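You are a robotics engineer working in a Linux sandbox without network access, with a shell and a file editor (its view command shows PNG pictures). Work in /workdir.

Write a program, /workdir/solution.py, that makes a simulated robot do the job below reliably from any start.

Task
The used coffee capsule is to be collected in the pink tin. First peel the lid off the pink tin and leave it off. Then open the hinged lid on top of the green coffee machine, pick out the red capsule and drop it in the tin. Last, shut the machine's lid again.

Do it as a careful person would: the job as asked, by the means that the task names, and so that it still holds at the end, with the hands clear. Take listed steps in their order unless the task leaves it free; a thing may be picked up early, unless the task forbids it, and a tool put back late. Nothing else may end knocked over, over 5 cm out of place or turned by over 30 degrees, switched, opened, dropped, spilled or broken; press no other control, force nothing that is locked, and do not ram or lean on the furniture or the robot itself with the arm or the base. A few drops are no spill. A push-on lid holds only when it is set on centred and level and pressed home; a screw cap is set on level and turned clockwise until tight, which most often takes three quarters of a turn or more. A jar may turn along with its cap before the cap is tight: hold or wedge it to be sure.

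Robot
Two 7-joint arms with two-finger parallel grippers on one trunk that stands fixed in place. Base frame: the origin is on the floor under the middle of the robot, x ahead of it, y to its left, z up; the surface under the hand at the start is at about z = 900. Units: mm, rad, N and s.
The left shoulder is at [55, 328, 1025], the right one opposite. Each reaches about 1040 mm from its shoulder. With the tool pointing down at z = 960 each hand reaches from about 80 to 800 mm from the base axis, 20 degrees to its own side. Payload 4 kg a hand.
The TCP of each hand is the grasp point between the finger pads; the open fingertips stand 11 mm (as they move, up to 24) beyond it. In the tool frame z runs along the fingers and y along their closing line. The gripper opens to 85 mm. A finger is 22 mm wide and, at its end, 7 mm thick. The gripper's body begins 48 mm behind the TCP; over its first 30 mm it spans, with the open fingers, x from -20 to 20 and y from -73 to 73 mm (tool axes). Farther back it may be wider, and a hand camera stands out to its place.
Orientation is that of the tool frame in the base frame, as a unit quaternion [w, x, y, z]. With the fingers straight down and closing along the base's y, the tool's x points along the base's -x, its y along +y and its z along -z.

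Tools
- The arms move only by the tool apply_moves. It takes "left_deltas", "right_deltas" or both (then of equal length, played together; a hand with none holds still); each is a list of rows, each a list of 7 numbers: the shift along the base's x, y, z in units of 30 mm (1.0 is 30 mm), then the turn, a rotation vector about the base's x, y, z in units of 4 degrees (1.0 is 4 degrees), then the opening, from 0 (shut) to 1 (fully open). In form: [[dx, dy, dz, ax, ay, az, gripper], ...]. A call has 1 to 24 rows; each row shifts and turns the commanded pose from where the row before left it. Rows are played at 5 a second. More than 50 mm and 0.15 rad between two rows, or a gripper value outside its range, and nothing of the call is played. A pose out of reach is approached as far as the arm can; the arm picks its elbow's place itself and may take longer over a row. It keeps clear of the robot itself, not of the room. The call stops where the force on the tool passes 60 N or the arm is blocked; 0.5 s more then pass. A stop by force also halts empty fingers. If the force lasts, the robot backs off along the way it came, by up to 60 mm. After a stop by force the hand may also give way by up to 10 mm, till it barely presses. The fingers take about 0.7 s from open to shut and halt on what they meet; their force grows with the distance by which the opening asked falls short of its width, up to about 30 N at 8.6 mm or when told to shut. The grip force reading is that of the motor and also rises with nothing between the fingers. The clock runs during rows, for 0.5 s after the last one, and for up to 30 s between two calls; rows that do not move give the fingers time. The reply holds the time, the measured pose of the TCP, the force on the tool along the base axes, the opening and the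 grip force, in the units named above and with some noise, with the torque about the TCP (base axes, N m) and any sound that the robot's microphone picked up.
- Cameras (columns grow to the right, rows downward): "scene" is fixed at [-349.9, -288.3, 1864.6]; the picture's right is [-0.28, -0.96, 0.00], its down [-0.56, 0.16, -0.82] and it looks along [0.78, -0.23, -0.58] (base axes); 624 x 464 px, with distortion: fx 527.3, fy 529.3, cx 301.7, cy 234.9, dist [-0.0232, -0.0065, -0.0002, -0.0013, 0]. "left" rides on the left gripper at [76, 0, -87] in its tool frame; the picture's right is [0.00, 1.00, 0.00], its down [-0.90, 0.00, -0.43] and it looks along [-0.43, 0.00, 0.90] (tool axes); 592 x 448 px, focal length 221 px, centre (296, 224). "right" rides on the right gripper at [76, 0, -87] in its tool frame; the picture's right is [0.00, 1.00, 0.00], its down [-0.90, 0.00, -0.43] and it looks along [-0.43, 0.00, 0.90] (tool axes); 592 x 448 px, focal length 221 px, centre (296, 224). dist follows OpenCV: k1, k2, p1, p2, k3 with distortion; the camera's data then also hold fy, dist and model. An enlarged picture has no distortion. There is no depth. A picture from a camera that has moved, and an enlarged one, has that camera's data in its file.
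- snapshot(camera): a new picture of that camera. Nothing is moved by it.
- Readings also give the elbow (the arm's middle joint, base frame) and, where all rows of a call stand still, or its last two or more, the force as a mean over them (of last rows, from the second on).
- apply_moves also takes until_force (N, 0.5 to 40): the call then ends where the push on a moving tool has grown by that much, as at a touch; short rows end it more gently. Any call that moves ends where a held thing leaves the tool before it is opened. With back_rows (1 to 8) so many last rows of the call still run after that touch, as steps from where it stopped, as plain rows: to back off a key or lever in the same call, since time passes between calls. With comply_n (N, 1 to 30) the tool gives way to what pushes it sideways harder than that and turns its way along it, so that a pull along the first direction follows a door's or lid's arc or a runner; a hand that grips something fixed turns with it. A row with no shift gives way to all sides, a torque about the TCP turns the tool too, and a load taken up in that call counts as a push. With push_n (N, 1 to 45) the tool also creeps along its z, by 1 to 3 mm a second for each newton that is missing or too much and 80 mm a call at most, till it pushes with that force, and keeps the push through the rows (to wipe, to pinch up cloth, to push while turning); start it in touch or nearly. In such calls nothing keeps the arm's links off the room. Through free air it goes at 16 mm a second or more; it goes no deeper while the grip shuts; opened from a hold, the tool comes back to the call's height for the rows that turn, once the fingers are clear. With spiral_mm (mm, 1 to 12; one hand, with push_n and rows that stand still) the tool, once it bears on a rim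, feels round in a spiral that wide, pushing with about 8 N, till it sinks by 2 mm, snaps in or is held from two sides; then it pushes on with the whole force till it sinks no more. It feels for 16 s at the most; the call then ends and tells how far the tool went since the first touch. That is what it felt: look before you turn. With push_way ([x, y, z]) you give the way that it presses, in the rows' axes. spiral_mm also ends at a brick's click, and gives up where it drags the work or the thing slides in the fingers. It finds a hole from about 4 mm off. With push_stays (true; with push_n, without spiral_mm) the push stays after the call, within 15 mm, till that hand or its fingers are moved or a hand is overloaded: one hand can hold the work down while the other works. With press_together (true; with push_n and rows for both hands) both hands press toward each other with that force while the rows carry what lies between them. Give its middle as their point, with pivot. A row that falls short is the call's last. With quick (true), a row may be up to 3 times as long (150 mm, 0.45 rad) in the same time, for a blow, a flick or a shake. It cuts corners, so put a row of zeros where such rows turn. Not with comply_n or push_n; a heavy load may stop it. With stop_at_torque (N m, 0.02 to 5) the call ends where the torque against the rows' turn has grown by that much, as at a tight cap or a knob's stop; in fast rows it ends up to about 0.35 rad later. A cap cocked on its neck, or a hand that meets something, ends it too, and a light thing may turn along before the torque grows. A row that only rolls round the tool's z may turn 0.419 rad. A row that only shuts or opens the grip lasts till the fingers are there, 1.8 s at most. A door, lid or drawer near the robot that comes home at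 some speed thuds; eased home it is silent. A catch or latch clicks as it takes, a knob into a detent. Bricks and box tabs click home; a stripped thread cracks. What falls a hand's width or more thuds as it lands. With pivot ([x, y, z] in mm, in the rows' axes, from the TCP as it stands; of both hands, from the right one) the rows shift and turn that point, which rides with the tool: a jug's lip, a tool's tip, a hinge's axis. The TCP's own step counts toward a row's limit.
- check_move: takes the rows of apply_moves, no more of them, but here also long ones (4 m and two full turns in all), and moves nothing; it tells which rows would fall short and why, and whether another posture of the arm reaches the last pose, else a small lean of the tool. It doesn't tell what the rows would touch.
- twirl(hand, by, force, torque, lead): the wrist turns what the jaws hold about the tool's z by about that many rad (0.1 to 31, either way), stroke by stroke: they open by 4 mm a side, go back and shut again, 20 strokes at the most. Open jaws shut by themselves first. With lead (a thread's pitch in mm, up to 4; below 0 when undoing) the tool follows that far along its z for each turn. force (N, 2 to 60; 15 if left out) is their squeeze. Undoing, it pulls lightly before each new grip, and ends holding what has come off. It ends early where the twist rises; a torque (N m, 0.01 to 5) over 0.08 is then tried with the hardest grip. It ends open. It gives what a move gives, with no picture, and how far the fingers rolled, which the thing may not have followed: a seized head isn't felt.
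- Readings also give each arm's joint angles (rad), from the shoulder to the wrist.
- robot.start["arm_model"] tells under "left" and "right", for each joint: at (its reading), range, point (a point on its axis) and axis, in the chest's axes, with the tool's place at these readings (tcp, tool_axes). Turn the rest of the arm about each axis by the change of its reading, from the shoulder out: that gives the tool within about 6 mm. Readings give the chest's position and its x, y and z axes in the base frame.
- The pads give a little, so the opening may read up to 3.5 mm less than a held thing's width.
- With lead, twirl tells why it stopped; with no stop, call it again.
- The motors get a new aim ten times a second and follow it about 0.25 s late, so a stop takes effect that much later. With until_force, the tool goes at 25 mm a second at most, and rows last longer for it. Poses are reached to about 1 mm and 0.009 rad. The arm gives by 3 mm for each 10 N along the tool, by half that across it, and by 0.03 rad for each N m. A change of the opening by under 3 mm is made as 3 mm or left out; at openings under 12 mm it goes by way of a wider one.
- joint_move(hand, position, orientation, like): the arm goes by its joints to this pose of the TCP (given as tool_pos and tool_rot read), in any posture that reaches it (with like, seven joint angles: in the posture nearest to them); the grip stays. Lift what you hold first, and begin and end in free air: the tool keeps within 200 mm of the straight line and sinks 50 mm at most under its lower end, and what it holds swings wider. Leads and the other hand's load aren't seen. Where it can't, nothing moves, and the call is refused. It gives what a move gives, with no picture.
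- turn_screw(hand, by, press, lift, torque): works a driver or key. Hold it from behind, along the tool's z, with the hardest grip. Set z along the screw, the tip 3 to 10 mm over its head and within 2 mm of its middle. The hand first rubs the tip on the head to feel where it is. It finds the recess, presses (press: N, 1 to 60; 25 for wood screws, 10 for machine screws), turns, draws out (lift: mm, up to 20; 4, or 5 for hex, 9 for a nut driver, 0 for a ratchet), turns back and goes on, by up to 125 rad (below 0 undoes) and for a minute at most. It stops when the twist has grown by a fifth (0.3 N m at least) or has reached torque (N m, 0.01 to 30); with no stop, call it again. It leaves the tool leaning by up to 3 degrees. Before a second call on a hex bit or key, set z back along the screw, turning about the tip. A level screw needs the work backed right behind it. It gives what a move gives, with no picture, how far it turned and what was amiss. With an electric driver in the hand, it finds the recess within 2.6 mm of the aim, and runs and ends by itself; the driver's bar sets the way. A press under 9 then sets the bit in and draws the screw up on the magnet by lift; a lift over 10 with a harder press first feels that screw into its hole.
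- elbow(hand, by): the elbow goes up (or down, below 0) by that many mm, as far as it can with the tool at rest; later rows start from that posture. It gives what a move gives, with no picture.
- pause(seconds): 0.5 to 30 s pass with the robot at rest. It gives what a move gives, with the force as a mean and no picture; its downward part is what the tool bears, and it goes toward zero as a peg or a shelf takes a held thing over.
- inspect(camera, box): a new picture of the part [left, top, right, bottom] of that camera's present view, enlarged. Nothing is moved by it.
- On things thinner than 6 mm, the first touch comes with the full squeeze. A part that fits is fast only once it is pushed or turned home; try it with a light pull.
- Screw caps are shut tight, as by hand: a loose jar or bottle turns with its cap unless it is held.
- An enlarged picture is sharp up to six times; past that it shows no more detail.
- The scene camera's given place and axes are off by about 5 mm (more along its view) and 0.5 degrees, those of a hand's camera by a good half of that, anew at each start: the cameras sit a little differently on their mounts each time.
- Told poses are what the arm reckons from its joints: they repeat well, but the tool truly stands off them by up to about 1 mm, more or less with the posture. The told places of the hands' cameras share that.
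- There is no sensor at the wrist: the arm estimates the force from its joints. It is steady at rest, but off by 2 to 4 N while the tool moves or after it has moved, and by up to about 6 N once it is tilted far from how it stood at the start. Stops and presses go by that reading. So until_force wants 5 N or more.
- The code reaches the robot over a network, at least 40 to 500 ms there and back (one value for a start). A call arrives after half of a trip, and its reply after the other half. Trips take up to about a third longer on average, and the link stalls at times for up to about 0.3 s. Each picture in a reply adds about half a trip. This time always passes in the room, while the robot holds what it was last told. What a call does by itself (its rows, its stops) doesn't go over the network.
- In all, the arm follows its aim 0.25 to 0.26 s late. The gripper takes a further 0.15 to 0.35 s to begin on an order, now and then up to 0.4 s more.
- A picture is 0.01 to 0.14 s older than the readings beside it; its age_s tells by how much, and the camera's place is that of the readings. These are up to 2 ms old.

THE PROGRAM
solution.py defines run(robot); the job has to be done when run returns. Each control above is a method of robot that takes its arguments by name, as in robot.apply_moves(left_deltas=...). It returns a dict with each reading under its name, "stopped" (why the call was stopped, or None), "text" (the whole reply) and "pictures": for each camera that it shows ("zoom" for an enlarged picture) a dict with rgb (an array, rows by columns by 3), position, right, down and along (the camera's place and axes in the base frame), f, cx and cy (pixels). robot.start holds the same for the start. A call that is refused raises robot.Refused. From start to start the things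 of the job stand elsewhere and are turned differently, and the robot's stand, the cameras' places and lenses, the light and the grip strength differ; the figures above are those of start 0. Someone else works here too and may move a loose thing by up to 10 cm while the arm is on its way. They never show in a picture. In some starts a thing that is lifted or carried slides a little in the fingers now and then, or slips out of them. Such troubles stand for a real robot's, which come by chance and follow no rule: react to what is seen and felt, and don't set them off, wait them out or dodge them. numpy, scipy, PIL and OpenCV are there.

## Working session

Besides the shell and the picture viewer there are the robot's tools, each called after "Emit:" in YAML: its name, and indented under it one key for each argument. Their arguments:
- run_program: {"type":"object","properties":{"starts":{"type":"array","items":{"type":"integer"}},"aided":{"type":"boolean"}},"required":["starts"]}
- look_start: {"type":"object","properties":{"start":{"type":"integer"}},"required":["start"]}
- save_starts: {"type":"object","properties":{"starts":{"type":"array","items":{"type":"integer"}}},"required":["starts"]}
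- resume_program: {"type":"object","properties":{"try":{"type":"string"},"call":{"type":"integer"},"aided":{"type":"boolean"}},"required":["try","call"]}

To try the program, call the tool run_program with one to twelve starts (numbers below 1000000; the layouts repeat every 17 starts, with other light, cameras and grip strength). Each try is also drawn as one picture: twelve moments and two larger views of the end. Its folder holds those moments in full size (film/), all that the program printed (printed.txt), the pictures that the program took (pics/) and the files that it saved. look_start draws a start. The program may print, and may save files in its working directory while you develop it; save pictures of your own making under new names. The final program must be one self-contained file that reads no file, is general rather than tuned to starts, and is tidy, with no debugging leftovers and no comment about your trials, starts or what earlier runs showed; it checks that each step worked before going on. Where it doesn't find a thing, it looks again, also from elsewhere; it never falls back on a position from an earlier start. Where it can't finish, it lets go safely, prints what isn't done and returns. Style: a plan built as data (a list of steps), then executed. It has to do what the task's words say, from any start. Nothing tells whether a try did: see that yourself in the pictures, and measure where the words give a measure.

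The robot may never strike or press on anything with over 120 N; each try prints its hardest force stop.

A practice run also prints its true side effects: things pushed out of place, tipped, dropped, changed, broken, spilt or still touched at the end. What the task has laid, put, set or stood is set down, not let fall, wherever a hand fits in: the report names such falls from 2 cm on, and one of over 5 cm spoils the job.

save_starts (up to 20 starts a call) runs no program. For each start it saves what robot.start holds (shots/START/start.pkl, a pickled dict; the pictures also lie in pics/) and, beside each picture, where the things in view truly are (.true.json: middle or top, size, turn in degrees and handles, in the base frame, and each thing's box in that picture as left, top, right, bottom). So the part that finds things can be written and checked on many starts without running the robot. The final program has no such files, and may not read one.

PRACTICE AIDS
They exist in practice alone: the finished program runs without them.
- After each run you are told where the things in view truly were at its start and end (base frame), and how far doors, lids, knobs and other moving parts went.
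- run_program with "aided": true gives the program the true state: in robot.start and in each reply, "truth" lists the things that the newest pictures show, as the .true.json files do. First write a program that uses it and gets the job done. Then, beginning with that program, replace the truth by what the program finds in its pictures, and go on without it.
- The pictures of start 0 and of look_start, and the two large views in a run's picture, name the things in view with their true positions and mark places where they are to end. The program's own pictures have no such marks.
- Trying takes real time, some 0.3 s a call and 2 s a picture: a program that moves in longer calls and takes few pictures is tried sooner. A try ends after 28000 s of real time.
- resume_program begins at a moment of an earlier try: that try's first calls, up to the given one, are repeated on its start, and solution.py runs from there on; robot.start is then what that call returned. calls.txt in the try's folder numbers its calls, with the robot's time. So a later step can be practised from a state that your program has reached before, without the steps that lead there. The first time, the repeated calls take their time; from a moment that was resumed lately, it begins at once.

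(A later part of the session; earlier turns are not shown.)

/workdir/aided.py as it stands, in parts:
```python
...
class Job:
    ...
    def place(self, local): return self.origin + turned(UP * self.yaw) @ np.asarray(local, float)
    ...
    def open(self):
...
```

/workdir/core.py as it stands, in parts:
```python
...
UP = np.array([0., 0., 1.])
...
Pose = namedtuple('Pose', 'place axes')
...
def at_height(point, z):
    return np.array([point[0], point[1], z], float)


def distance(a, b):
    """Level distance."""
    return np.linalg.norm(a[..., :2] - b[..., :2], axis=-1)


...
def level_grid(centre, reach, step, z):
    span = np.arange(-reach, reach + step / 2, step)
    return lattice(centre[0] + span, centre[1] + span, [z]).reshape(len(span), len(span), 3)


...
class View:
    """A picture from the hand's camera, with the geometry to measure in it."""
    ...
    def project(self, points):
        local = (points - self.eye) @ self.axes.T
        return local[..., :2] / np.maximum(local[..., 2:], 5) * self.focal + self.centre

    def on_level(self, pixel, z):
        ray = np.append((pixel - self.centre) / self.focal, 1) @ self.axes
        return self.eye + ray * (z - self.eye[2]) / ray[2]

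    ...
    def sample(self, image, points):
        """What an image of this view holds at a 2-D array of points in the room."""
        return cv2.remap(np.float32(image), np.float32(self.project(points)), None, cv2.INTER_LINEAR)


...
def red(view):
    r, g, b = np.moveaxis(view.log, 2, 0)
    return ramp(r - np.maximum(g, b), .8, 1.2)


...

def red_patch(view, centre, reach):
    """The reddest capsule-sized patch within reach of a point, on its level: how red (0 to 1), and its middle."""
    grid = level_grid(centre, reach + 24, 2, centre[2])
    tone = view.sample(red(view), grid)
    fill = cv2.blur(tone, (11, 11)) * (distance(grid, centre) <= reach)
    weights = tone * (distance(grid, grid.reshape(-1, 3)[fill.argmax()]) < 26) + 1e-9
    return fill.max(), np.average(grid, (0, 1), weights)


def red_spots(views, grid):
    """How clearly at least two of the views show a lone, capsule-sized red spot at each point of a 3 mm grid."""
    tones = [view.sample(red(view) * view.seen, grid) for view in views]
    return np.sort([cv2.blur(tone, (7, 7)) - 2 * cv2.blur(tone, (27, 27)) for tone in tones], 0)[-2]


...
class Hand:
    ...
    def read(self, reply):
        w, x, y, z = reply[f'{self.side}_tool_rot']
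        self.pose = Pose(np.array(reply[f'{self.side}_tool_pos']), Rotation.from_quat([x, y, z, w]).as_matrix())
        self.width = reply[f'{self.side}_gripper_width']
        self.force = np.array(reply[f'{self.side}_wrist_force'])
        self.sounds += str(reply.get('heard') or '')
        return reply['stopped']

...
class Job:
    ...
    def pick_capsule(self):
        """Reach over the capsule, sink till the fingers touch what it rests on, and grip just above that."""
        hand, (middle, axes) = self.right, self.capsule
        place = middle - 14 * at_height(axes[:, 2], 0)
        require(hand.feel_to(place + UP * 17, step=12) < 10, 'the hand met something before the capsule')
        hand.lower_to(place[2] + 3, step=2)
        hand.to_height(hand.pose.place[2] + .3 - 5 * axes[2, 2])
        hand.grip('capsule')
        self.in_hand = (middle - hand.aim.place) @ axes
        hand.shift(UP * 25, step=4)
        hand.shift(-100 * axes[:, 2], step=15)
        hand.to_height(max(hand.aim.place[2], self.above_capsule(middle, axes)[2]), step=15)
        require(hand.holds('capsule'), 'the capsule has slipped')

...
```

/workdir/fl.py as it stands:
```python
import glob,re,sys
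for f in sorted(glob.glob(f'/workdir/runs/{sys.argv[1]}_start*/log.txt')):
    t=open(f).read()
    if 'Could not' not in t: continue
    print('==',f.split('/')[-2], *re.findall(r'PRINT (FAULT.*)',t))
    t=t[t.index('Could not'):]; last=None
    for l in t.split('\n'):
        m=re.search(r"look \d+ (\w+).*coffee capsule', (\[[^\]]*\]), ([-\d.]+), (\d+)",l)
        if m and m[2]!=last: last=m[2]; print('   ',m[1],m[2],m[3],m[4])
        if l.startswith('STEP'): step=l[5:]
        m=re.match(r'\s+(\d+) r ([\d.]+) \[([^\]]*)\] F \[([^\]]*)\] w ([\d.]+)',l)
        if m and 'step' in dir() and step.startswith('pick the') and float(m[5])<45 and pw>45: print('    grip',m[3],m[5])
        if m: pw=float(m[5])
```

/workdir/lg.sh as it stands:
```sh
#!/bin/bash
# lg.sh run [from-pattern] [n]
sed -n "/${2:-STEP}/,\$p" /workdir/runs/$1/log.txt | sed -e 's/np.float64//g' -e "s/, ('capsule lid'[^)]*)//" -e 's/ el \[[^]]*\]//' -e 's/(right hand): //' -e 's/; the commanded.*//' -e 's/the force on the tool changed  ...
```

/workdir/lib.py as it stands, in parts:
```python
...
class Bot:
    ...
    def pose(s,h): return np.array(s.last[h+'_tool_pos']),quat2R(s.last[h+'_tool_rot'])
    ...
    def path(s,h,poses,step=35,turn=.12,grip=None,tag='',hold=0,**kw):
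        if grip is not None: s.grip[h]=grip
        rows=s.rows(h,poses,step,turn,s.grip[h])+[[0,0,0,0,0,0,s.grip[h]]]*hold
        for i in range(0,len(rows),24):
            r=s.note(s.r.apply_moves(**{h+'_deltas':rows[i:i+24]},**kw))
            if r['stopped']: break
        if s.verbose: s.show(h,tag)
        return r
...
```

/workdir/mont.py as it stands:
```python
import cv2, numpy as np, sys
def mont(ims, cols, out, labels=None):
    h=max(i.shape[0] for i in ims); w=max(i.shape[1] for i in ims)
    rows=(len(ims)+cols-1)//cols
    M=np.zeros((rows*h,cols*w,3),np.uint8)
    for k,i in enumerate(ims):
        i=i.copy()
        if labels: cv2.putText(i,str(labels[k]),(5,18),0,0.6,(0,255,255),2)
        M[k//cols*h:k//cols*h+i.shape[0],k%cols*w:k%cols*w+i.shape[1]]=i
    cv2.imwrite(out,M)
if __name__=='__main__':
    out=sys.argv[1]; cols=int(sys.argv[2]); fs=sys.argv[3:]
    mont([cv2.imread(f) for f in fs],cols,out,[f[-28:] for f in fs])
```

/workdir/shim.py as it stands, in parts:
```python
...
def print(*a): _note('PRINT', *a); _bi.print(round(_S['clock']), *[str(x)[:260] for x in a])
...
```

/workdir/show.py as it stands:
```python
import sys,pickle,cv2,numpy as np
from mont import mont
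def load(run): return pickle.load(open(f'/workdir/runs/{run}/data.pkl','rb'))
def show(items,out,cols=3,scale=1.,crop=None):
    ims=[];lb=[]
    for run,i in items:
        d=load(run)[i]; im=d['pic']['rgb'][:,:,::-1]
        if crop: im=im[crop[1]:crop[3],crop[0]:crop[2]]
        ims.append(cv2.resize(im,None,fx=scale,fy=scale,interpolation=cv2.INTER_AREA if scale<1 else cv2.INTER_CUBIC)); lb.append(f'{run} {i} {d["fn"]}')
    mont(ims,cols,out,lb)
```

Emit:
run_program:
  starts: [73,74,75,76,77,78,79,80]
  aided: true

```text
start 73: the program ran to its end; ended at 534 s after 249 calls; force stops 0; side effects: none; picture: runs/028_start73/film.png
truly, at the start (base frame, mm): tea tin middle [438.0, -554.0, 956.0], turned 44.0 degrees; capsule lid middle [777.0, -532.0, 1113.0], turned to -0.0 degrees (shut 0.0, open 95.0); saucer middle [215.0, -737.0, 910.0], turned -164.0 degrees; waste knob middle [518.0, 229.0, 908.0], turned to -0.0 degrees (shut 0.0, open 70.0); teacup middle [362.0, -707.0, 931.0], turned -154.0 degrees; lid middle [438.0, -554.0, 1007.0], turned 44.0 degrees; mild roast coffee capsule middle [245.0, -883.0, 913.0], turned -90.0 degrees; dark roast coffee capsule middle [185.0, -899.0, 913.0], turned -90.0 degrees; decaf coffee capsule middle [125.0, -916.0, 913.0], turned -90.0 degrees; ramekin middle [260.0, -767.0, 1456.0], turned -165.0 degrees; espresso cup middle [347.0, -877.0, 928.0], turned 166.0 degrees; mild roast coffee capsule middle [261.0, -942.0, 913.0], turned -90.0 degrees; dark roast coffee capsule middle [202.0, -959.0, 913.0], turned -90.0 degrees; espresso cup middle [438.0, -831.0, 928.0], turned -144.0 degrees; decaf coffee capsule middle [142.0, -976.0, 913.0], turned -90.0 degrees; strawberry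 jam jar middle [368.0, -748.0, 1484.0], turned -165.0 degrees
truly, at the end (base frame, mm): tea tin middle [437.0, -552.0, 956.0], turned 28.0 degrees; capsule lid middle [777.0, -532.0, 1113.0], turned to -0.0 degrees (shut 0.0, open 95.0);  coffee capsule middle [452.0, -556.0, 917.0], turned -36.0 degrees; cup stand middle [739.0, -492.0, 920.0], turned -137.0 degrees; kitchen roll middle [917.0, -437.0, 1040.0], turned -90.0 degrees; waste knob middle [518.0, 229.0, 908.0], turned to -0.0 degrees (shut 0.0, open 70.0); large cup button middle [855.0, -633.0, 1130.0], slid to -0.0 (shut 0.0, open 2.0); small cup button middle [872.0, -617.0, 1130.0], slid to -0.0 (shut 0.0, open 2.0); coffee machine middle [836.0, -595.0, 1014.0], turned -137.0 degrees; small white pot middle [761.0, -562.0, 1445.0], turned -90.0 degrees; charger cord middle [964.0, -504.0, 1079.0]; slatted wooden block middle [953.0, -283.0, 1031.0], turned -91.0 degrees; sweetener box middle [816.0, -559.0, 1451.0], turned -165.0 degrees; honey jar middle [713.0, -615.0, 1471.0], turned -145.0 degrees; kitchen roll holder middle [917.0, -437.0, 1064.0], turned -104.0 degrees; small cream jug middle [868.0, -540.0, 1455.0], turned -118.0 degrees
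truly, parts that move: capsule lid turns from 0 (shut) to 95 (open) degrees: -0 at the start, -0 to 94.9 on the way, -0 at the end; waste knob turns from 0 (shut) to 70 (open) degrees: -0 at the start, -0 to -0 on the way, -0 at the end; large cup button slides from 0 (shut) to 2 (open) mm: -0 at the start, -0 to -0 on the way, -0 at the end; small cup button slides from 0 (shut) to 2 (open) mm: -0 at the start, -0 to -0 on the way, -0 at the end; frother button slides from 0 (shut) to 2 (open) mm: -0 at the start, -0 to -0 on the way, -0 at the end
151 FAULT pick the capsule 0.52 [708.5, -458.8, 1134.1]
157 Could not pick the capsule: the held thing left the tool (injected)
203 Could not pick the capsule: the right jaws read 0.0 mm on the capsule
249 Could not pick the capsule: the right jaws read 0.0 mm on the capsule
294 Could not pick the capsule: the right jaws read 0.0 mm on the capsule
341 Could not pick the capsule: the right jaws read 0.0 mm on the capsule
388 Could not pick the capsule: the right jaws read 0.0 mm on the capsule
435 FAULT pick the capsule 0.22 [699.4, -432.0, 1122.7]
442 Could not pick the capsule: the held thing left the tool (injected)
533 Done: the capsule is in the open tin and the machine's lid is shut.

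start 74: the program ran to its end; ended at 250 s after 126 calls; force stops 0; side effects: none; picture: runs/028_start74/film.png
truly, at the start (base frame, mm): tea tin middle [406.0, -542.0, 956.0], turned -124.0 degrees; capsule lid middle [777.0, -532.0, 1113.0], turned to -0.0 degrees (shut 0.0, open 95.0); lid middle [406.0, -542.0, 1007.0], turned -124.0 degrees; waste knob middle [518.0, 229.0, 908.0], turned to -0.0 degrees (shut 0.0, open 70.0); teacup middle [253.0, -624.0, 931.0], turned -154.0 degrees
truly, at the end (base frame, mm): tea tin middle [408.0, -540.0, 956.0], turned -123.0 degrees; capsule lid middle [777.0, -532.0, 1113.0], turned to -0.0 degrees (shut 0.0, open 95.0); cup stand middle [739.0, -492.0, 920.0], turned -137.0 degrees; lid middle [510.0, -356.0, 909.0], turned -154.0 degrees; kitchen roll middle [917.0, -437.0, 1040.0], turned -90.0 degrees; small cup button middle [872.0, -616.0, 1130.0], slid to -0.0 (shut 0.0, open 2.0); waste knob middle [518.0, 229.0, 908.0], turned to -0.0 degrees (shut 0.0, open 70.0); large cup button middle [854.0, -633.0, 1130.0], slid to -0.0 (shut 0.0, open 2.0); coffee machine middle [835.0, -595.0, 1014.0], turned -137.0 degrees; small white pot middle [761.0, -562.0, 1445.0], turned -90.0 degrees; charger cord middle [964.0, -504.0, 1079.0]; slatted wooden block middle [953.0, -283.0, 1031.0], turned -91.0 degrees; sweetener box middle [816.0, -559.0, 1451.0], turned -165.0 degrees; honey jar middle [713.0, -615.0, 1471.0], turned -145.0 degrees; kitchen roll holder middle [917.0, -437.0, 1064.0], turned -104.0 degrees; small cream jug middle [868.0, -540.0, 1455.0], turned -118.0 degrees
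truly, parts that move: capsule lid turns from 0 (shut) to 95 (open) degrees: -0 at the start, -0 to 94.8 on the way, -0 at the end; waste knob turns from 0 (shut) to 70 (open) degrees: -0 at the start, -0 to -0 on the way, -0 at the end; frother button slides from 0 (shut) to 2 (open) mm: -0 at the start, -0 to -0 on the way, -0 at the end; large cup button slides from 0 (shut) to 2 (open) mm: -0 at the start, -0 to -0 on the way, -0 at the end; small cup button slides from 0 (shut) to 2 (open) mm: -0 at the start, -0 to -0 on the way, -0 at the end
152 FAULT pick the capsule 0.86 [711.0, -460.6, 1134.7]
159 Could not pick the capsule: the held thing left the tool (injected)
199 FAULT pick the capsule 0.32 [678.6, -442.1, 945.1]
205 Could not pick the capsule: the held thing left the tool (injected)
250 Done: the capsule is in the open tin and the machine's lid is shut.

start 75: the program ran to its end; ended at 352 s after 172 calls; force stops 0; side effects: none; picture: runs/028_start75/film.png
truly, at the start (base frame, mm): tea tin middle [409.0, -442.0, 956.0], turned 179.0 degrees; capsule lid middle [777.0, -532.0, 1113.0], turned to -0.0 degrees (shut 0.0, open 95.0); lid middle [409.0, -442.0, 1007.0], turned 179.0 degrees; waste knob middle [518.0, 229.0, 908.0], turned to -0.0 degrees (shut 0.0, open 70.0); teacup middle [253.0, -650.0, 931.0], turned -154.0 degrees
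truly, at the end (base frame, mm): tea tin middle [408.0, -442.0, 956.0], turned 179.0 degrees; capsule lid middle [777.0, -533.0, 1113.0], turned to -0.0 degrees (shut 0.0, open 95.0); cup stand middle [745.0, -494.0, 920.0], turned -137.0 degrees; kitchen roll middle [917.0, -437.0, 1040.0], turned -90.0 degrees; waste knob middle [518.0, 229.0, 908.0], turned to -0.0 degrees (shut 0.0, open 70.0); small cup button middle [873.0, -617.0, 1130.0], slid to -0.0 (shut 0.0, open 2.0); large cup button middle [855.0, -633.0, 1130.0], slid to -0.0 (shut 0.0, open 2.0); coffee machine middle [836.0, -595.0, 1014.0], turned -137.0 degrees; small white pot middle [761.0, -562.0, 1445.0], turned -90.0 degrees; charger cord middle [964.0, -504.0, 1079.0]; slatted wooden block middle [953.0, -283.0, 1031.0], turned -91.0 degrees; sweetener box middle [816.0, -559.0, 1451.0], turned -165.0 degrees; honey jar middle [713.0, -615.0, 1471.0], turned -145.0 degrees; kitchen roll holder middle [917.0, -437.0, 1064.0], turned -104.0 degrees; small cream jug middle [868.0, -540.0, 1455.0], turned -118.0 degrees; ristretto coffee capsule middle [816.0, -559.0, 1482.0], turned -90.0 degrees
truly, parts that move: capsule lid turns from 0 (shut) to 95 (open) degrees: -0 at the start, -0 to 94.4 on the way, -0 at the end; waste knob turns from 0 (shut) to 70 (open) degrees: -0 at the start, -0 to -0 on the way, -0 at the end; frother button slides from 0 (shut) to 2 (open) mm: -0 at the start, -0 to -0 on the way, -0 at the end; large cup button slides from 0 (shut) to 2 (open) mm: -0 at the start, -0 to -0 on the way, -0 at the end; small cup button slides from 0 (shut) to 2 (open) mm: -0 at the start, -0 to -0 on the way, -0 at the end
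135 FAULT pick the capsule 0.2 [729.8, -478.8, 1131.7]
141 Could not pick the capsule: the held thing left the tool (injected)
173 FAULT pick the capsule 0.39 [727.2, -474.3, 1133.9]
179 Could not pick the capsule: the held thing left the tool (injected)
218 Could not pick the capsule: the right jaws read 0.0 mm on the capsule
264 Could not pick the capsule: stopped in row 7 (right hand): the held thing left the tool; the commanded pose is now the measured one
352 Done: the capsule is in the open tin and the machine's lid is shut.

start 76: the program ran to its end; ended at 248 s after 136 calls; force stops 0; side effects: none; picture: runs/028_start76/film.png
truly, at the start (base frame, mm): tea tin middle [451.0, -428.0, 956.0], turned 168.0 degrees; capsule lid middle [777.0, -532.0, 1113.0], turned to -0.0 degrees (shut 0.0, open 95.0); lid middle [451.0, -428.0, 1007.0], turned 168.0 degrees; waste knob middle [518.0, 229.0, 908.0], turned to -0.0 degrees (shut 0.0, open 70.0); teacup middle [253.0, -606.0, 931.0], turned -154.0 degrees; espresso cup middle [329.0, -730.0, 928.0], turned -144.0 degrees
truly, at the end (base frame, mm): tea tin middle [452.0, -429.0, 956.0], turned 168.0 degrees; capsule lid middle [777.0, -532.0, 1113.0], turned to -0.0 degrees (shut 0.0, open 95.0); cup stand middle [738.0, -491.0, 920.0], turned -137.0 degrees; kitchen roll middle [917.0, -437.0, 1040.0], turned -90.0 degrees; waste knob middle [518.0, 229.0, 908.0], turned to -0.0 degrees (shut 0.0, open 70.0); large cup button middle [854.0, -633.0, 1130.0], slid to -0.0 (shut 0.0, open 2.0); small cup button middle [872.0, -616.0, 1130.0], slid to -0.0 (shut 0.0, open 2.0); coffee machine middle [835.0, -595.0, 1014.0], turned -137.0 degrees; small white pot middle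 [761.0, -562.0, 1445.0], turned -90.0 degrees; charger cord middle [964.0, -504.0, 1079.0]; slatted wooden block middle [953.0, -283.0, 1031.0], turned -91.0 degrees; sweetener box middle [816.0, -559.0, 1451.0], turned -165.0 degrees; honey jar middle [713.0, -615.0, 1471.0], turned -145.0 degrees; kitchen roll holder middle [917.0, -437.0, 1064.0], turned -104.0 degrees; small cream jug middle [868.0, -540.0, 1455.0], turned -118.0 degrees; ristretto coffee capsule middle [816.0, -559.0, 1482.0], turned -90.0 degrees
truly, parts that move: capsule lid turns from 0 (shut) to 95 (open) degrees: -0 at the start, -0 to 94.8 on the way, -0 at the end; waste knob turns from 0 (shut) to 70 (open) degrees: -0 at the start, -0 to -0 on the way, -0 at the end; large cup button slides from 0 (shut) to 2 (open) mm: -0 at the start, -0 to -0 on the way, -0 at the end; small cup button slides from 0 (shut) to 2 (open) mm: -0 at the start, -0 to -0 on the way, -0 at the end; frother button slides from 0 (shut) to 2 (open) mm: -0 at the start, -0 to -0 on the way, -0 at the end
116 FAULT pick the capsule 0.93 [709.6, -458.6, 1136.3]
121 Could not pick the capsule: the held thing left the tool (injected)
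161 FAULT pick the capsule 0.38 [717.4, -477.0, 989.2]
166 Could not pick the capsule: the held thing left the tool (injected)
248 Done: the capsule is in the open tin and the machine's lid is shut.

start 77: the program ran to its end; ended at 571 s after 397 calls; force stops 0; side effects: capsule shelf red on the floor; picture: runs/028_start77/film.png
truly, at the start (base frame, mm): tea tin middle [356.0, -520.0, 956.0], turned -159.0 degrees; capsule lid middle [777.0, -532.0, 1113.0], turned to -0.0 degrees (shut 0.0, open 95.0); lid middle [356.0, -520.0, 1007.0], turned -159.0 degrees; waste knob middle [518.0, 229.0, 908.0], turned to -0.0 degrees (shut 0.0, open 70.0); teacup middle [253.0, -663.0, 931.0], turned -154.0 degrees
truly, at the end (base frame, mm): tea tin middle [357.0, -521.0, 956.0], turned -159.0 degrees; capsule lid middle [813.0, -571.0, 1194.0], turned to 94.5 degrees (shut 0.0, open 95.0); waste knob middle [518.0, 229.0, 908.0], turned to -0.0 degrees (shut 0.0, open 70.0); lid middle [502.0, -433.0, 909.0], turned -159.0 degrees
truly, parts that move: capsule lid turns from 0 (shut) to 95 (open) degrees: -0 at the start, -0 to 94.6 on the way, 94.5 at the end; waste knob turns from 0 (shut) to 70 (open) degrees: -0 at the start, -0 to -0 on the way, -0 at the end; large cup button slides from 0 (shut) to 2 (open) mm: -0 at the start, -0 to -0 on the way, -0 at the end; small cup button slides from 0 (shut) to 2 (open) mm: -0 at the start, -0 to -0 on the way, -0 at the end; frother button slides from 0 (shut) to 2 (open) mm: -0 at the start, -0 to -0 on the way, -0 at the end
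124 FAULT pick the capsule 0.49 [718.3, -471.5, 1134.1]
130 Could not pick the capsule: the held thing left the tool (injected)
171 FAULT pick the capsule 0.73 [675.2, -425.6, 1126.6]
176 Could not pick the capsule: the held thing left the tool (injected)
220 Could not search the worktop: the capsule is not in view
259 Could not search the worktop: the capsule is not in view
301 Could not search the worktop: the capsule is not in view
338 Could not search the worktop: the capsule is not in view
374 Could not search the worktop: the capsule is not in view
420 Could not search the worktop: the capsule is not in view
474 Could not search the worktop: the capsule is not in view
524 Could not search the worktop: the capsule is not in view
566 Could not search the worktop: the capsule is not in view
571 Not done: the capsule is not in the tin; the machine's lid is not shut

start 78: the program ran to its end; ended at 469 s after 249 calls; force stops 0; side effects: none; picture: runs/028_start78/film.png
truly, at the start (base frame, mm): tea tin middle [396.0, -420.0, 956.0], turned 54.0 degrees; capsule lid middle [777.0, -532.0, 1113.0], turned to -0.0 degrees (shut 0.0, open 95.0); lid middle [396.0, -420.0, 1007.0], turned 54.0 degrees; waste knob middle [518.0, 229.0, 908.0], turned to -0.0 degrees (shut 0.0, open 70.0); teacup middle [253.0, -677.0, 931.0], turned -154.0 degrees
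truly, at the end (base frame, mm): tea tin middle [397.0, -417.0, 956.0], turned 68.0 degrees; capsule lid middle [777.0, -532.0, 1113.0], turned to -0.0 degrees (shut 0.0, open 95.0);  coffee capsule middle [405.0, -407.0, 917.0], turned -93.0 degrees; cup stand middle [739.0, -492.0, 920.0], turned -137.0 degrees; kitchen roll middle [917.0, -437.0, 1040.0], turned -90.0 degrees; waste knob middle [518.0, 229.0, 908.0], turned to -0.0 degrees (shut 0.0, open 70.0); small cup button middle [872.0, -616.0, 1130.0], slid to -0.0 (shut 0.0, open 2.0); large cup button middle [854.0, -633.0, 1130.0], slid to -0.0 (shut 0.0, open 2.0); coffee machine middle [835.0, -595.0, 1014.0], turned -137.0 degrees; small white pot middle [761.0, -562.0, 1445.0], turned -90.0 degrees; charger cord middle [964.0, -504.0, 1079.0]; slatted wooden block middle [953.0, -283.0, 1031.0], turned -91.0 degrees; sweetener box middle [816.0, -559.0, 1451.0], turned -165.0 degrees; honey jar middle [713.0, -615.0, 1471.0], turned -145.0 degrees; kitchen roll holder middle [917.0, -437.0, 1064.0], turned -104.0 degrees; small cream jug middle [868.0, -540.0, 1455.0], turned -118.0 degrees
truly, parts that move: capsule lid turns from 0 (shut) to 95 (open) degrees: -0 at the start, -0 to 94.9 on the way, -0 at the end; waste knob turns from 0 (shut) to 70 (open) degrees: -0 at the start, -0 to -0 on the way, -0 at the end; frother button slides from 0 (shut) to 2 (open) mm: -0 at the start, -0 to -0 on the way, -0 at the end; small cup button slides from 0 (shut) to 2 (open) mm: -0 at the start, -0 to -0 on the way, -0 at the end; large cup button slides from 0 (shut) to 2 (open) mm: -0 at the start, -0 to -0 on the way, -0 at the end; waste pin slides from 0 (shut) to 11 (open) mm: -0 at the start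, -0 to -0 on the way, -0 at the end
141 FAULT pick the capsule 0.71 [710.2, -458.3, 1135.9]
147 Could not pick the capsule: the held thing left the tool (injected)
183 Could not pick the capsule: the right jaws read 0.0 mm on the capsule
223 Could not pick the capsule: the right jaws read 0.0 mm on the capsule
263 Could not pick the capsule: the right jaws read 0.0 mm on the capsule
302 Could not pick the capsule: the right jaws read 0.0 mm on the capsule
344 Could not pick the capsule: the right jaws read 0.0 mm on the capsule
385 FAULT pick the capsule 0.45 [722.1, -419.4, 1124.4]
391 Could not pick the capsule: the held thing left the tool (injected)
469 Done: the capsule is in the open tin and the machine's lid is shut.

start 79: the program ran to its end; ended at 301 s after 169 calls; force stops 0; side effects: none; picture: runs/028_start79/film.png
truly, at the start (base frame, mm): tea tin middle [388.0, -465.0, 956.0], turned -173.0 degrees; capsule lid middle [777.0, -532.0, 1113.0], turned to -0.0 degrees (shut 0.0, open 95.0); lid middle [388.0, -465.0, 1007.0], turned -173.0 degrees; waste knob middle [518.0, 229.0, 908.0], turned to -0.0 degrees (shut 0.0, open 70.0); teacup middle [370.0, -707.0, 931.0], turned -154.0 degrees
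truly, at the end (base frame, mm): tea tin middle [387.0, -465.0, 956.0], turned -173.0 degrees; capsule lid middle [777.0, -532.0, 1113.0], turned to -0.0 degrees (shut 0.0, open 95.0); cup stand middle [739.0, -492.0, 920.0], turned -137.0 degrees; kitchen roll middle [917.0, -437.0, 1040.0], turned -90.0 degrees; waste knob middle [518.0, 229.0, 908.0], turned to -0.0 degrees (shut 0.0, open 70.0); large cup button middle [854.0, -633.0, 1130.0], slid to -0.0 (shut 0.0, open 2.0); small cup button middle [872.0, -616.0, 1130.0], slid to -0.0 (shut 0.0, open 2.0); coffee machine middle [835.0, -595.0, 1014.0], turned -137.0 degrees; small white pot middle [761.0, -562.0, 1445.0], turned -90.0 degrees; charger cord middle [964.0, -504.0, 1079.0]; slatted wooden block middle [953.0, -283.0, 1031.0], turned -91.0 degrees; sweetener box middle [816.0, -559.0, 1451.0], turned -165.0 degrees; honey jar middle [713.0, -615.0, 1471.0], turned -145.0 degrees; kitchen roll holder middle [917.0, -437.0, 1064.0], turned -104.0 degrees; small cream jug middle [868.0, -540.0, 1455.0], turned -118.0 degrees; ristretto coffee capsule middle [816.0, -559.0, 1482.0], turned -90.0 degrees
truly, parts that move: capsule lid turns from 0 (shut) to 95 (open) degrees: -0 at the start, -0 to 94.6 on the way, -0 at the end; waste knob turns from 0 (shut) to 70 (open) degrees: -0 at the start, -0 to -0 on the way, -0 at the end; frother button slides from 0 (shut) to 2 (open) mm: -0 at the start, -0 to -0 on the way, -0 at the end; large cup button slides from 0 (shut) to 2 (open) mm: -0 at the start, -0 to -0 on the way, -0 at the end; small cup button slides from 0 (shut) to 2 (open) mm: -0 at the start, -0 to -0 on the way, -0 at the end
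131 FAULT pick the capsule 0.83 [711.4, -459.6, 1134.9]
137 Could not pick the capsule: the held thing left the tool (injected)
199 FAULT pick the capsule 0.8 [458.3, -230.4, 1050.6]
205 Could not pick the capsule: the held thing left the tool (injected)
300 Done: the capsule is in the open tin and the machine's lid is shut.

start 80: the program ran to its end; ended at 524 s after 357 calls; force stops 0; side effects: none; picture: runs/028_start80/film.png
truly, at the start (base frame, mm): tea tin middle [412.0, -462.0, 956.0], turned -92.0 degrees; capsule lid middle [777.0, -532.0, 1113.0], turned to -0.0 degrees (shut 0.0, open 95.0); lid middle [412.0, -462.0, 1007.0], turned -92.0 degrees; waste knob middle [518.0, 229.0, 908.0], turned to -0.0 degrees (shut 0.0, open 70.0); teacup middle [253.0, -573.0, 931.0], turned -154.0 degrees; espresso cup middle [329.0, -697.0, 928.0], turned -144.0 degrees
truly, at the end (base frame, mm): tea tin middle [413.0, -462.0, 956.0], turned -92.0 degrees; capsule lid middle [813.0, -571.0, 1194.0], turned to 95.0 degrees (shut 0.0, open 95.0); waste knob middle [518.0, 229.0, 908.0], turned to -0.0 degrees (shut 0.0, open 70.0)
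truly, parts that move: capsule lid turns from 0 (shut) to 95 (open) degrees: -0 at the start, -0 to 95 on the way, 95 at the end; waste knob turns from 0 (shut) to 70 (open) degrees: -0 at the start, -0 to -0 on the way, -0 at the end; frother button slides from 0 (shut) to 2 (open) mm: -0 at the start, -0 to -0 on the way, -0 at the end; large cup button slides from 0 (shut) to 2 (open) mm: -0 at the start, -0 to -0 on the way, -0 at the end; small cup button slides from 0 (shut) to 2 (open) mm: -0 at the start, -0 to -0 on the way, -0 at the end
126 FAULT pick the capsule 0.75 [707.9, -459.3, 1135.1]
132 Could not pick the capsule: the held thing left the tool (injected)
176 Could not search the worktop: the capsule is not in view
218 Could not search the worktop: the capsule is not in view
264 Could not search the worktop: the capsule is not in view
306 Could not search the worktop: the capsule is not in view
350 Could not search the worktop: the capsule is not in view
393 Could not search the worktop: the capsule is not in view
440 Could not search the worktop: the capsule is not in view
481 Could not search the worktop: the capsule is not in view
519 Could not search the worktop: the capsule is not in view
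524 Not done: the capsule is not in the tin; the machine's lid is not shut
```

```bash
cd /workdir && python fl.py 028
```

```text
== 028_start73 FAULT pick the capsule 0.52 [708.5, -458.8, 1134.1] FAULT pick the capsule 0.22 [699.4, -432.0, 1122.7]
    sight_capsule [745.0, -497.0, 1085.0] -93.0 0
    grip  726.7 -476.4 1089.5 0.0
    sight_capsule [752.0, -505.0, 1085.0] -82.0 0
    grip  733.5 -482.5 1090.6 0.0
    sight_capsule [760.0, -509.0, 1085.0] -108.0 0
    grip  738.6 -479.6 1093.  0.0
    sight_capsule [759.0, -510.0, 1085.0] -102.0 0
    grip  738.6 -480.7 1095.4 0.0
    sight_capsule [760.0, -508.0, 1085.0] -105.0 0
    grip  739.5 -479.4 1092.4 0.0
    sight_capsule [768.0, -504.0, 1085.0] -109.0 0
    grip  747.4 -483.9 1089.8 27.7
    sight_capsule [705.0, -427.0, 913.0] -109.0 0
    grip  701.6 -424.5  926.4 31.7
    aim_capsule [438.0, -552.0, 1062.0] -101.0 5
    sight_tin [452.0, -556.0, 917.0] -36.0 0
== 028_start74 FAULT pick the capsule 0.86 [711.0, -460.6, 1134.7] FAULT pick the capsule 0.32 [678.6, -442.1, 945.1]
    sight_capsule [682.0, -445.0, 913.0] -116.0 0
    grip  679.  -442.   926.9 32.0
    aim_capsule [412.0, -538.0, 1041.0] -98.0 7
    sight_tin [420.0, -532.0, 917.0] -135.0 104
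== 028_start75 FAULT pick the capsule 0.2 [729.8, -478.8, 1131.7] FAULT pick the capsule 0.39 [727.2, -474.3, 1133.9]
    sight_capsule [773.0, -525.0, 1099.0] -90.0 0
    grip  785.4 -536.3 1100.8 30.0
    sight_capsule [692.0, -464.0, 913.0] 93.0 0
    grip  674.1 -441.5  924.8 0.0
    sight_capsule [696.0, -466.0, 913.0] 92.0 0
    grip  678.6 -446.3  923.8 22.3
    sight_capsule [703.0, -461.0, 913.0] 77.0 0
    grip  689.2 -446.6  920.  31.6
    aim_capsule [413.0, -442.0, 1057.0] 94.0 48
    sight_tin [397.0, -430.0, 917.0] 111.0 104
== 028_start76 FAULT pick the capsule 0.93 [709.6, -458.6, 1136.3] FAULT pick the capsule 0.38 [717.4, -477.0, 989.2]
    sight_capsule [730.0, -483.0, 953.0] -149.0 104
    grip  717.1 -476.4  966.5 36.5
    sight_capsule [716.0, -481.0, 953.0] -155.0 103
    grip  699.9 -477.   965.  35.1
    aim_capsule [455.0, -431.0, 1058.0] 177.0 126
    sight_tin [444.0, -410.0, 917.0] -35.0 104
== 028_start77 FAULT pick the capsule 0.49 [718.3, -471.5, 1134.1] FAULT pick the capsule 0.73 [675.2, -425.6, 1126.6]
    sight_capsule [756.0, -511.0, 1091.0] -98.0 27
    grip  743.4 -496.9 1092.3 23.5
    sight_capsule [253.0, -392.0, 13.0] 23.0 0
== 028_start78 FAULT pick the capsule 0.71 [710.2, -458.3, 1135.9] FAULT pick the capsule 0.45 [722.1, -419.4, 1124.4]
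    sight_capsule [742.0, -490.0, 1085.0] -91.0 0
    grip  722.8 -470.5 1090.2 0.0
    sight_capsule [758.0, -506.0, 1085.0] -83.0 0
    grip  737.7 -480.  1092.3 0.0
    sight_capsule [766.0, -504.0, 1085.0] -105.0 0
    grip  747.5 -474.4 1092.7 0.0
    sight_capsule [773.0, -501.0, 1085.0] -114.0 0
    grip  754.3 -475.9 1090.7 0.0
    sight_capsule [784.0, -500.0, 1085.0] -125.0 0
    grip  764.8 -480.3 1090.4 0.0
    sight_capsule [799.0, -501.0, 1085.0] -140.0 0
    grip  780.5 -481.4 1091.4 28.1
    sight_capsule [589.0, -322.0, 913.0] -142.0 104
    grip  588.6 -321.3  924.9 35.6
    aim_capsule [398.0, -414.0, 1065.0] -147.0 110
    sight_tin [405.0, -407.0, 917.0] -93.0 104
== 028_start79 FAULT pick the capsule 0.83 [711.4, -459.6, 1134.9] FAULT pick the capsule 0.8 [458.3, -230.4, 1050.6]
    sight_capsule [456.0, -232.0, 913.0] -88.0 0
    grip  458.7 -230.9  924.7 31.9
    sight_capsule [446.0, -224.0, 913.0] -92.0 0
    grip  449.7 -223.   923.6 32.5
    aim_capsule [383.0, -466.0, 1064.0] -129.0 20
    sight_tin [401.0, -470.0, 917.0] -180.0 104
== 028_start80 FAULT pick the capsule 0.75 [707.9, -459.3, 1135.1]
    sight_capsule [743.0, 131.0, 753.0] 81.0 0
```

```bash
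cd /workdir && python - <<'E'
from show import *
items=[]
for run in ('028_start73','028_start78'):
    D=load(run)
    items+=[(run,i) for i,d in enumerate(D) if d['fn']=='sight_capsule'][1:7]
print(items)
show(items,'m.png',4,1.3,(160,120,440,360))
E
```

```text
[('028_start73', 15), ('028_start73', 19), ('028_start73', 20), ('028_start73', 24), ('028_start73', 25), ('028_start73', 29), ('028_start78', 15), ('028_start78', 19), ('028_start78', 20), ('028_start78', 24), ('028_start78', 25), ('028_start78', 29)]
```

View /workdir/m.png

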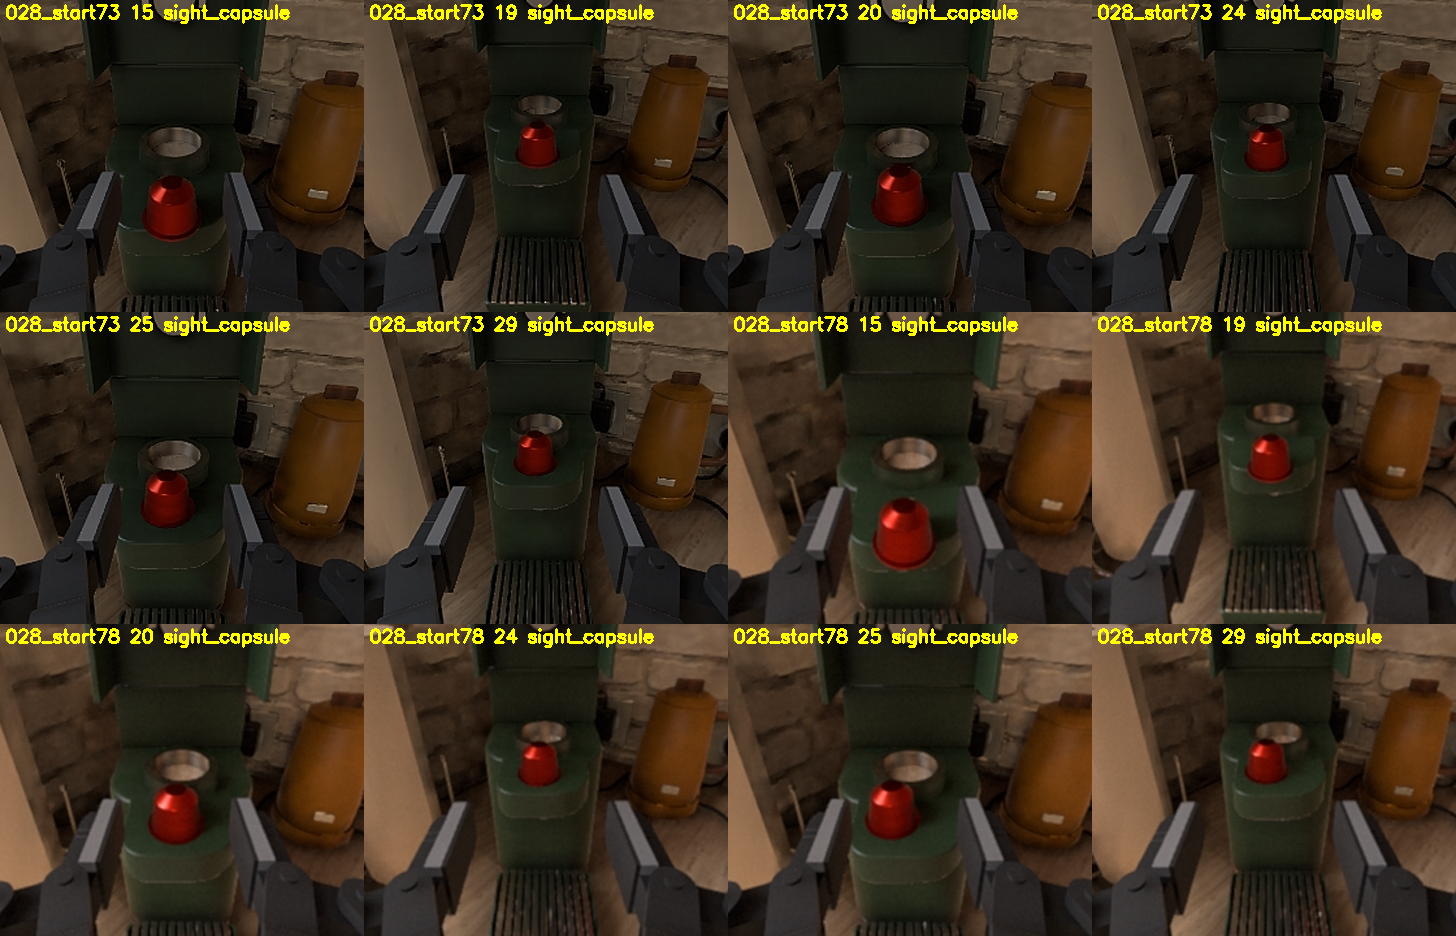

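```bash
cd /workdir && cat > t19.py <<'E'
import glob,pickle,numpy as np,cv2
from core import *
np.set_printoptions(precision=0,suppress=True)
def new(view,centre,reach):
    grid = level_grid(centre, reach + 24, 2, centre[2])
    fill = cv2.blur(view.sample(red(view), grid), (11, 11)) * (distance(grid, centre) <= reach)
    best=grid.reshape(-1,3)[fill.argmax()]
    rows,cols=np.indices(view.seen.shape); px=np.stack([cols,rows],-1)
    uv=view.project(best); R=26*view.focal/np.linalg.norm(best-view.eye)
    t=red(view)*view.seen
    for _ in range(4): uv=np.average(px,(0,1),t*(distance(px,uv)<R)+1e-9)
    return fill.max(), view.on_level(uv,centre[2])
for f in sorted(glob.glob('runs/02[1-9]_start*/data.pkl')+glob.glob('runs/03*_start*/data.pkl')):
    D=pickle.load(open(f,'rb')); first=True
    for i,d in enumerate(D):
        if d['fn']!='sight_capsule' or ' coffee capsule' not in d['truth']: continue
        t=d['truth'][' coffee capsule']; c=np.array(t['centre'])
        v=View(d['pic'],Pose(*d['pose']),d['width'],d['offset'])
        ax=v.pose.axes; place=v.pose.place-UP*17+105*ax[:,2]
        seat=d['tag'].startswith('find the cap')
        if first and not f.startswith('runs/027'): first=False; continue
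        r,m=red_patch(v,place,14 if seat else 25); r2,m2=new(v,place,14 if seat else 25)
        if r<.5 or distance(c,place)>60: continue
        h=at_height(ax[:,0]+ax[:,2],0); h/=np.linalg.norm(h); s=np.cross(UP,h)
        print(f[5:16],i,'seat' if seat else '    ','z',c[2],round(place[2]),'tilt',t['tilt'],'pitch',round(np.degrees(np.arccos(-ax[2,2]))),'r %.2f'%r,'old',np.array([(m-c)@h,(m-c)@s]),'new',np.array([(m2-c)@h,(m2-c)@s]))
E
python t19.py
```

```text
021_start23 19      z 1085.0 1088 tilt 105 pitch 84 r 1.00 old [20.  1.] new [7. 1.]
025_start36 27      z 913.0 914 tilt 180 pitch 0 r 1.00 old [-3. -0.] new [-2. -0.]
025_start37 19      z 913.0 914 tilt 0 pitch 0 r 0.99 old [ 6. -0.] new [ 7. -0.]
025_start40 27      z 913.0 915 tilt 104 pitch 25 r 0.92 old [ 2. -2.] new [ 3. -2.]
025_start47 19      z 913.0 915 tilt 0 pitch 0 r 1.00 old [4. 0.] new [4. 0.]
027_start51 14 seat z 1085.0 1086 tilt 0 pitch 84 r 0.99 old [1. 0.] new [-1.  0.]
027_start52 14 seat z 1085.0 1087 tilt 0 pitch 84 r 1.00 old [10.  4.] new [9. 4.]
027_start53 14 seat z 1085.0 1087 tilt 0 pitch 84 r 0.94 old [-2.  0.] new [-4.  0.]
027_start56 14 seat z 1085.0 1087 tilt 0 pitch 84 r 0.99 old [ 1. -1.] new [-1. -1.]
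027_start56 15 seat z 1085.0 1088 tilt 104 pitch 84 r 1.00 old [14. -1.] new [ 8. -0.]
027_start57 14 seat z 1085.0 1088 tilt 0 pitch 84 r 0.98 old [2. 0.] new [-0.  0.]
027_start58 14 seat z 1085.0 1088 tilt 0 pitch 84 r 0.99 old [ 1. -1.] new [-1. -1.]
027_start59 14 seat z 1085.0 1086 tilt 0 pitch 84 r 1.00 old [3. 2.] new [1. 2.]
027_start60 14 seat z 1085.0 1088 tilt 0 pitch 84 r 1.00 old [ 3. -0.] new [ 1. -0.]
027_start61 16 seat z 1085.0 1087 tilt 0 pitch 84 r 0.97 old [-0.  3.] new [-1.  3.]
027_start64 14 seat z 1085.0 1085 tilt 0 pitch 84 r 0.99 old [7. 1.] new [4. 1.]
027_start65 14 seat z 1085.0 1088 tilt 0 pitch 84 r 0.99 old [-2. -0.] new [-4. -0.]
027_start72 14 seat z 1085.0 1087 tilt 0 pitch 84 r 0.95 old [-1.  0.] new [-1.  0.]
028_start73 19      z 1085.0 1087 tilt 0 pitch 84 r 0.98 old [-13.  -0.] new [-9.  0.]
028_start73 24      z 1085.0 1087 tilt 0 pitch 84 r 0.98 old [-15.   1.] new [-11.   1.]
028_start73 29      z 1085.0 1088 tilt 0 pitch 84 r 0.99 old [-16.  -1.] new [-12.  -1.]
028_start73 34      z 1085.0 1087 tilt 0 pitch 84 r 0.99 old [-14.   0.] new [-10.   0.]
028_start73 39      z 1085.0 1088 tilt 0 pitch 84 r 0.99 old [-15.  -1.] new [-11.  -0.]
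028_start73 44      z 1085.0 1087 tilt 0 pitch 84 r 0.99 old [-16.  -1.] new [-12.  -1.]
028_start73 49      z 913.0 916 tilt 0 pitch 25 r 0.95 old [1. 1.] new [1. 1.]
028_start74 19      z 913.0 915 tilt 0 pitch 25 r 1.00 old [2. 1.] new [2. 1.]
028_start75 15 seat z 1099.0 1087 tilt 0 pitch 84 r 0.99 old [29.  2.] new [10.  2.]
028_start75 20      z 913.0 915 tilt 0 pitch 68 r 0.96 old [-9.  1.] new [-8.  1.]
028_start75 25      z 913.0 915 tilt 0 pitch 68 r 0.96 old [-8.  2.] new [-7.  2.]
028_start75 30      z 913.0 915 tilt 0 pitch 68 r 0.95 old [-7.  2.] new [-7.  2.]
028_start76 19      z 953.0 955 tilt 104 pitch 45 r 0.99 old [-5.  4.] new [-5.  4.]
028_start76 24      z 953.0 955 tilt 103 pitch 45 r 0.99 old [-6.  4.] new [-6.  4.]
028_start77 19      z 1091.0 1087 tilt 27 pitch 84 r 1.00 old [-4. -0.] new [-0. -0.]
028_start78 19      z 1085.0 1087 tilt 0 pitch 84 r 0.99 old [-15.   0.] new [-11.   0.]
028_start78 24      z 1085.0 1088 tilt 0 pitch 84 r 0.99 old [-16.   0.] new [-12.   0.]
028_start78 29      z 1085.0 1087 tilt 0 pitch 84 r 0.98 old [-15.   0.] new [-10.   0.]
028_start78 34      z 1085.0 1087 tilt 0 pitch 84 r 0.98 old [-14.   0.] new [-10.   0.]
028_start78 39      z 1085.0 1087 tilt 0 pitch 84 r 0.98 old [-14.  -1.] new [-9. -0.]
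028_start78 44      z 1085.0 1088 tilt 0 pitch 84 r 1.00 old [-15.   1.] new [-11.   1.]
028_start78 49      z 913.0 915 tilt 104 pitch 0 r 0.85 old [-0.  0.] new [-0.  0.]
028_start79 27      z 913.0 914 tilt 0 pitch 0 r 0.88 old [ 5. -0.] new [ 5. -0.]
028_start79 41      z 913.0 915 tilt 0 pitch 0 r 0.87 old [6. 1.] new [6. 1.]
```

```bash
cd /workdir && python - <<'E'
s=open('core.py').read()
old=s[s.index("def red_patch("):s.index("def red_spots(")]
new='''def red_patch(view, centre, reach):
    """The reddest capsule-sized patch within reach of a point, on its level: how red (0 to 1), and its middle."""
    grid, tone = level_grid(centre, reach + 24, 2, centre[2]), red(view)
    fill = cv2.blur(view.sample(tone, grid), (11, 11)) * (distance(grid, centre) <= reach)
    patch = grid.reshape(-1, 3)[fill.argmax()]
    pixels = np.stack(np.indices(tone.shape)[::-1], -1)
    middle, radius = view.project(patch), 26 * view.focal / np.linalg.norm(patch - view.eye)
    for _ in range(4):
        middle = np.average(pixels, (0, 1), tone * (distance(pixels, middle) < radius) + 1e-9)
    return fill.max(), view.on_level(middle, centre[2])


'''
s=s.replace(old,new)
s=s.replace("place = middle - 14 * at_height(axes[:, 2], 0)","place = middle - 7 * at_height(axes[:, 2], 0)")
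open('core.py','w').write(s)
E
python - <<'E'
import sys; sys.path.insert(0,'/workdir')
import glob,pickle,numpy as np
np.set_printoptions(precision=1,suppress=True)
for f in sorted(glob.glob('/workdir/runs/02[78]_start*/data.pkl')):
    D=pickle.load(open(f,'rb')); print(f[14:25],D[-1]['offset'])
E
./lg.sh 027_start52 "STEP measure the machine" 30 200; grep cpu runs/027_start52/log.txt | sed -n 13,15p
```

```text
027_start51 [ 0.2 -2.2 -4.5]
027_start52 [ 0.7 -0.8 -4.4]
027_start53 [-2.  -2.3  1.7]
027_start56 [ 1.3 -1.5 -2. ]
027_start57 [ 0.4 -0.4 -1.6]
027_start58 [-1.9  1.2  2.7]
027_start59 [-0.2 -1.5  2.3]
027_start60 [ 0.3  0.3 -1.6]
027_start61 [-1.4 -0.9 -0.2]
027_start64 [-0.5 -0.1  2.3]
027_start65 [-2.6  0.4 -0.8]
027_start72 [-4.4 -1.2  4.4]
028_start73 [3.  2.7 1.2]
028_start74 [0.8 0.6 6.4]
028_start75 [ 0.4  2.8 -3.5]
028_start76 [ 0.5 -1.   0.3]
028_start77 [1.1 2.4 5.1]
028_start78 [-0.2 -1.2  5.8]
028_start79 [ 2.  -0.5  1.2]
028_start80 [-0.5 -2.5  0.7]
STEP measure the machine
 48 r 93.5 [ 592.5 -447.4 1220.2] F [-2.1 -0.4 1. ] w 85.2 q [-1.8 -0.5 -1.6 1.8 0.6 0.4 -1.2] 
 look 12 measure_machine [('tea tin', [277.0, -610.0, 956.0], 93.0, 0), ('lid', [438.0, -539.0, 909.0], 93.0, 0)]
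 50 r 96.0 [ 634.1 -475.7 1113. ] F [-3.3 0.2 0.3] w 85.2 q [-2.1 -1.1 -1.5 2. 0.4 -0.1 -1.5] 
 look 13 measure_machine [('tea tin', [277.0, -610.0, 956.0], 93.0, 0), ('lid', [438.0, -539.0, 909.0], 93.0, 0)]
STEP open the machine's lid
 52 r 98.2 [ 635.2 -483.2 1114. ] F [-3.1 1.1 -0.4] w 47.2 q [-2.1 -1. -1.5 2. 0.4 -0.2 -1.4] 
 53 r 99.4 [ 656. -504.3 1108.6] F [-3.1 0.3 0.3] w 47.2 q [-2.2 -1.1 -1.6 2. 0.4 -0.2 -1.4] 
 54 r 101.2 [ 672. -520.1 1104.7] F [-4.4 0.1 -0.1] w 47.2 q [-2.3 -1.1 -1.6 1.9 0.4 -0.2 -1.5] 
 55 r 102.6 [ 672. -519.8 1104.5] F [-2.2 1.4 -1.3] w 23.6 q [-2.3 -1.1 -1.6 1.9 0.4 -0.2 -1.5] 
 56 r 108.2 [ 755.6 -605.5 1273.2] F [-10.9 3.1 -7.7] w 23.6 q [-2.7 -0.6 -2.1 1.3 0.6 0.2 -1.2] 
 57 r 110.5 [ 755.4 -604.7 1273. ] F [-4.1 0.4 0.3] w 47.5 q [-2.7 -0.6 -2.1 1.3 0.6 0.2 -1.2] 
 58 r 112.4 [ 709.5 -558.6 1287. ] F [-3. -0.1 -1.3] w 47.5 q [-2.5 -0.6 -1.9 1.5 0.7 0.2 -1.2] 
STEP find the capsule
 59 r 114.2 [ 644.7 -491.8 1200.5] F [-2.9 -0.4 0.2] w 47.5 q [-2.1 -0.8 -1.5 1.9 0.6 0. -1.4] 
 60 r 115.7 [ 670. -518.1 1114.5] F [-3.5 0.4 -1.2] w 47.5 q [-2.3 -1.2 -1.5 1.9 0.4 -0.3 -1.6] 
 look 14 sight_capsule [('tea tin', [277.0, -610.0, 956.0], 93.0, 0), ('lid', [438.0, -539.0, 909.0], 93.0, 0), (' coffee capsule', [737.0, -592.0, 1085.0], -90.0, 0)]
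STEP pick the capsule
 62 r 120.4 [ 733.1 -582.4 1104.4] F [-4.2 0.6 1.7] w 47.5 q [-2.5 -1.2 -1.6 1.7 0.4 -0.3 -1.6] 
 63 r 122.0 [ 733.1 -582.3 1104.3] F [-3.1 0.1 1.5] w 47.5 q [-2.5 -1.2 -1.6 1.7 0.4 -0.3 -1.6] stopped in row 4 TOUCH
 64 r 122.9 [ 733.1 -582.3 1104.3] F [-3. 0. 0.9] w 47.5 q [-2.5 -1.2 -1.6 1.7 0.4 -0.3 -1.6] 
 65 r 124.3 [ 733. -582.8 1104.8] F [-2.5 1.3 -1.5] w 25.6 q [-2.5 -1.2 -1.6 1.7 0.4 -0.3 -1.6] 
 66 r 126.0 [ 733.5 -582.7 1122.8] F [-3.9 0.9 -1.4] w 25.6 q [-2.5 -1.1 -1.6 1.7 0.4 -0.3 -1.6] 
 67 r 128.1 [ 664.1 -511.4 1133.3] F [-3.6 -0.6 -1.5] w 25.6 q [-2.2 -1.1 -1.5 1.9 0.4 -0.2 -1.5] 
 68 r 129.0 [ 664.5 -511.4 1133. ] F [-3.1 -0.4 -1.3] w 25.6 q [-2.2 -1.1 -1.5 1.9 0.4 -0.2 -1.5] 
STEP carry the capsule to the tin
 69 r 133.1 [ 284.6 -616.2 1073.8] F [-0.7 -0.1 0.9] w 25.6 q [-1.1 -0.1 -0.2 1.9 -0. 1. 0. ] 
STEP see that the tin is beneath it
 look 15 aim_capsule [('tea tin', [277.0, -610.0, 956.0], 93.0, 0), ('lid', [438.0, -539.0, 909.0], 93.0, 0), (' coffee capsule', [279.0, -610.0, 1060.0], -117.0, 63)]
STEP drop the capsule in the tin
  cpu 0.0 tin (array([ 277.9, -609.8]), np.float64(3.5)) side 270 machine (array([ 777.4, -628.5]), array([134.4,  90.4])) glow 0.11
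  cpu 0.0 tin (array([ 277.9, -609.8]), np.float64(3.5)) side 270 machine (array([ 777.4, -628.5]), array([134.4,  90.4])) glow 0.11
  cpu 0.0 tin (array([ 277.9, -609.8]), np.float64(3.5)) side 270 machine (array([ 777.4, -628.5]), array([134.4,  90.4])) glow 0.11
```

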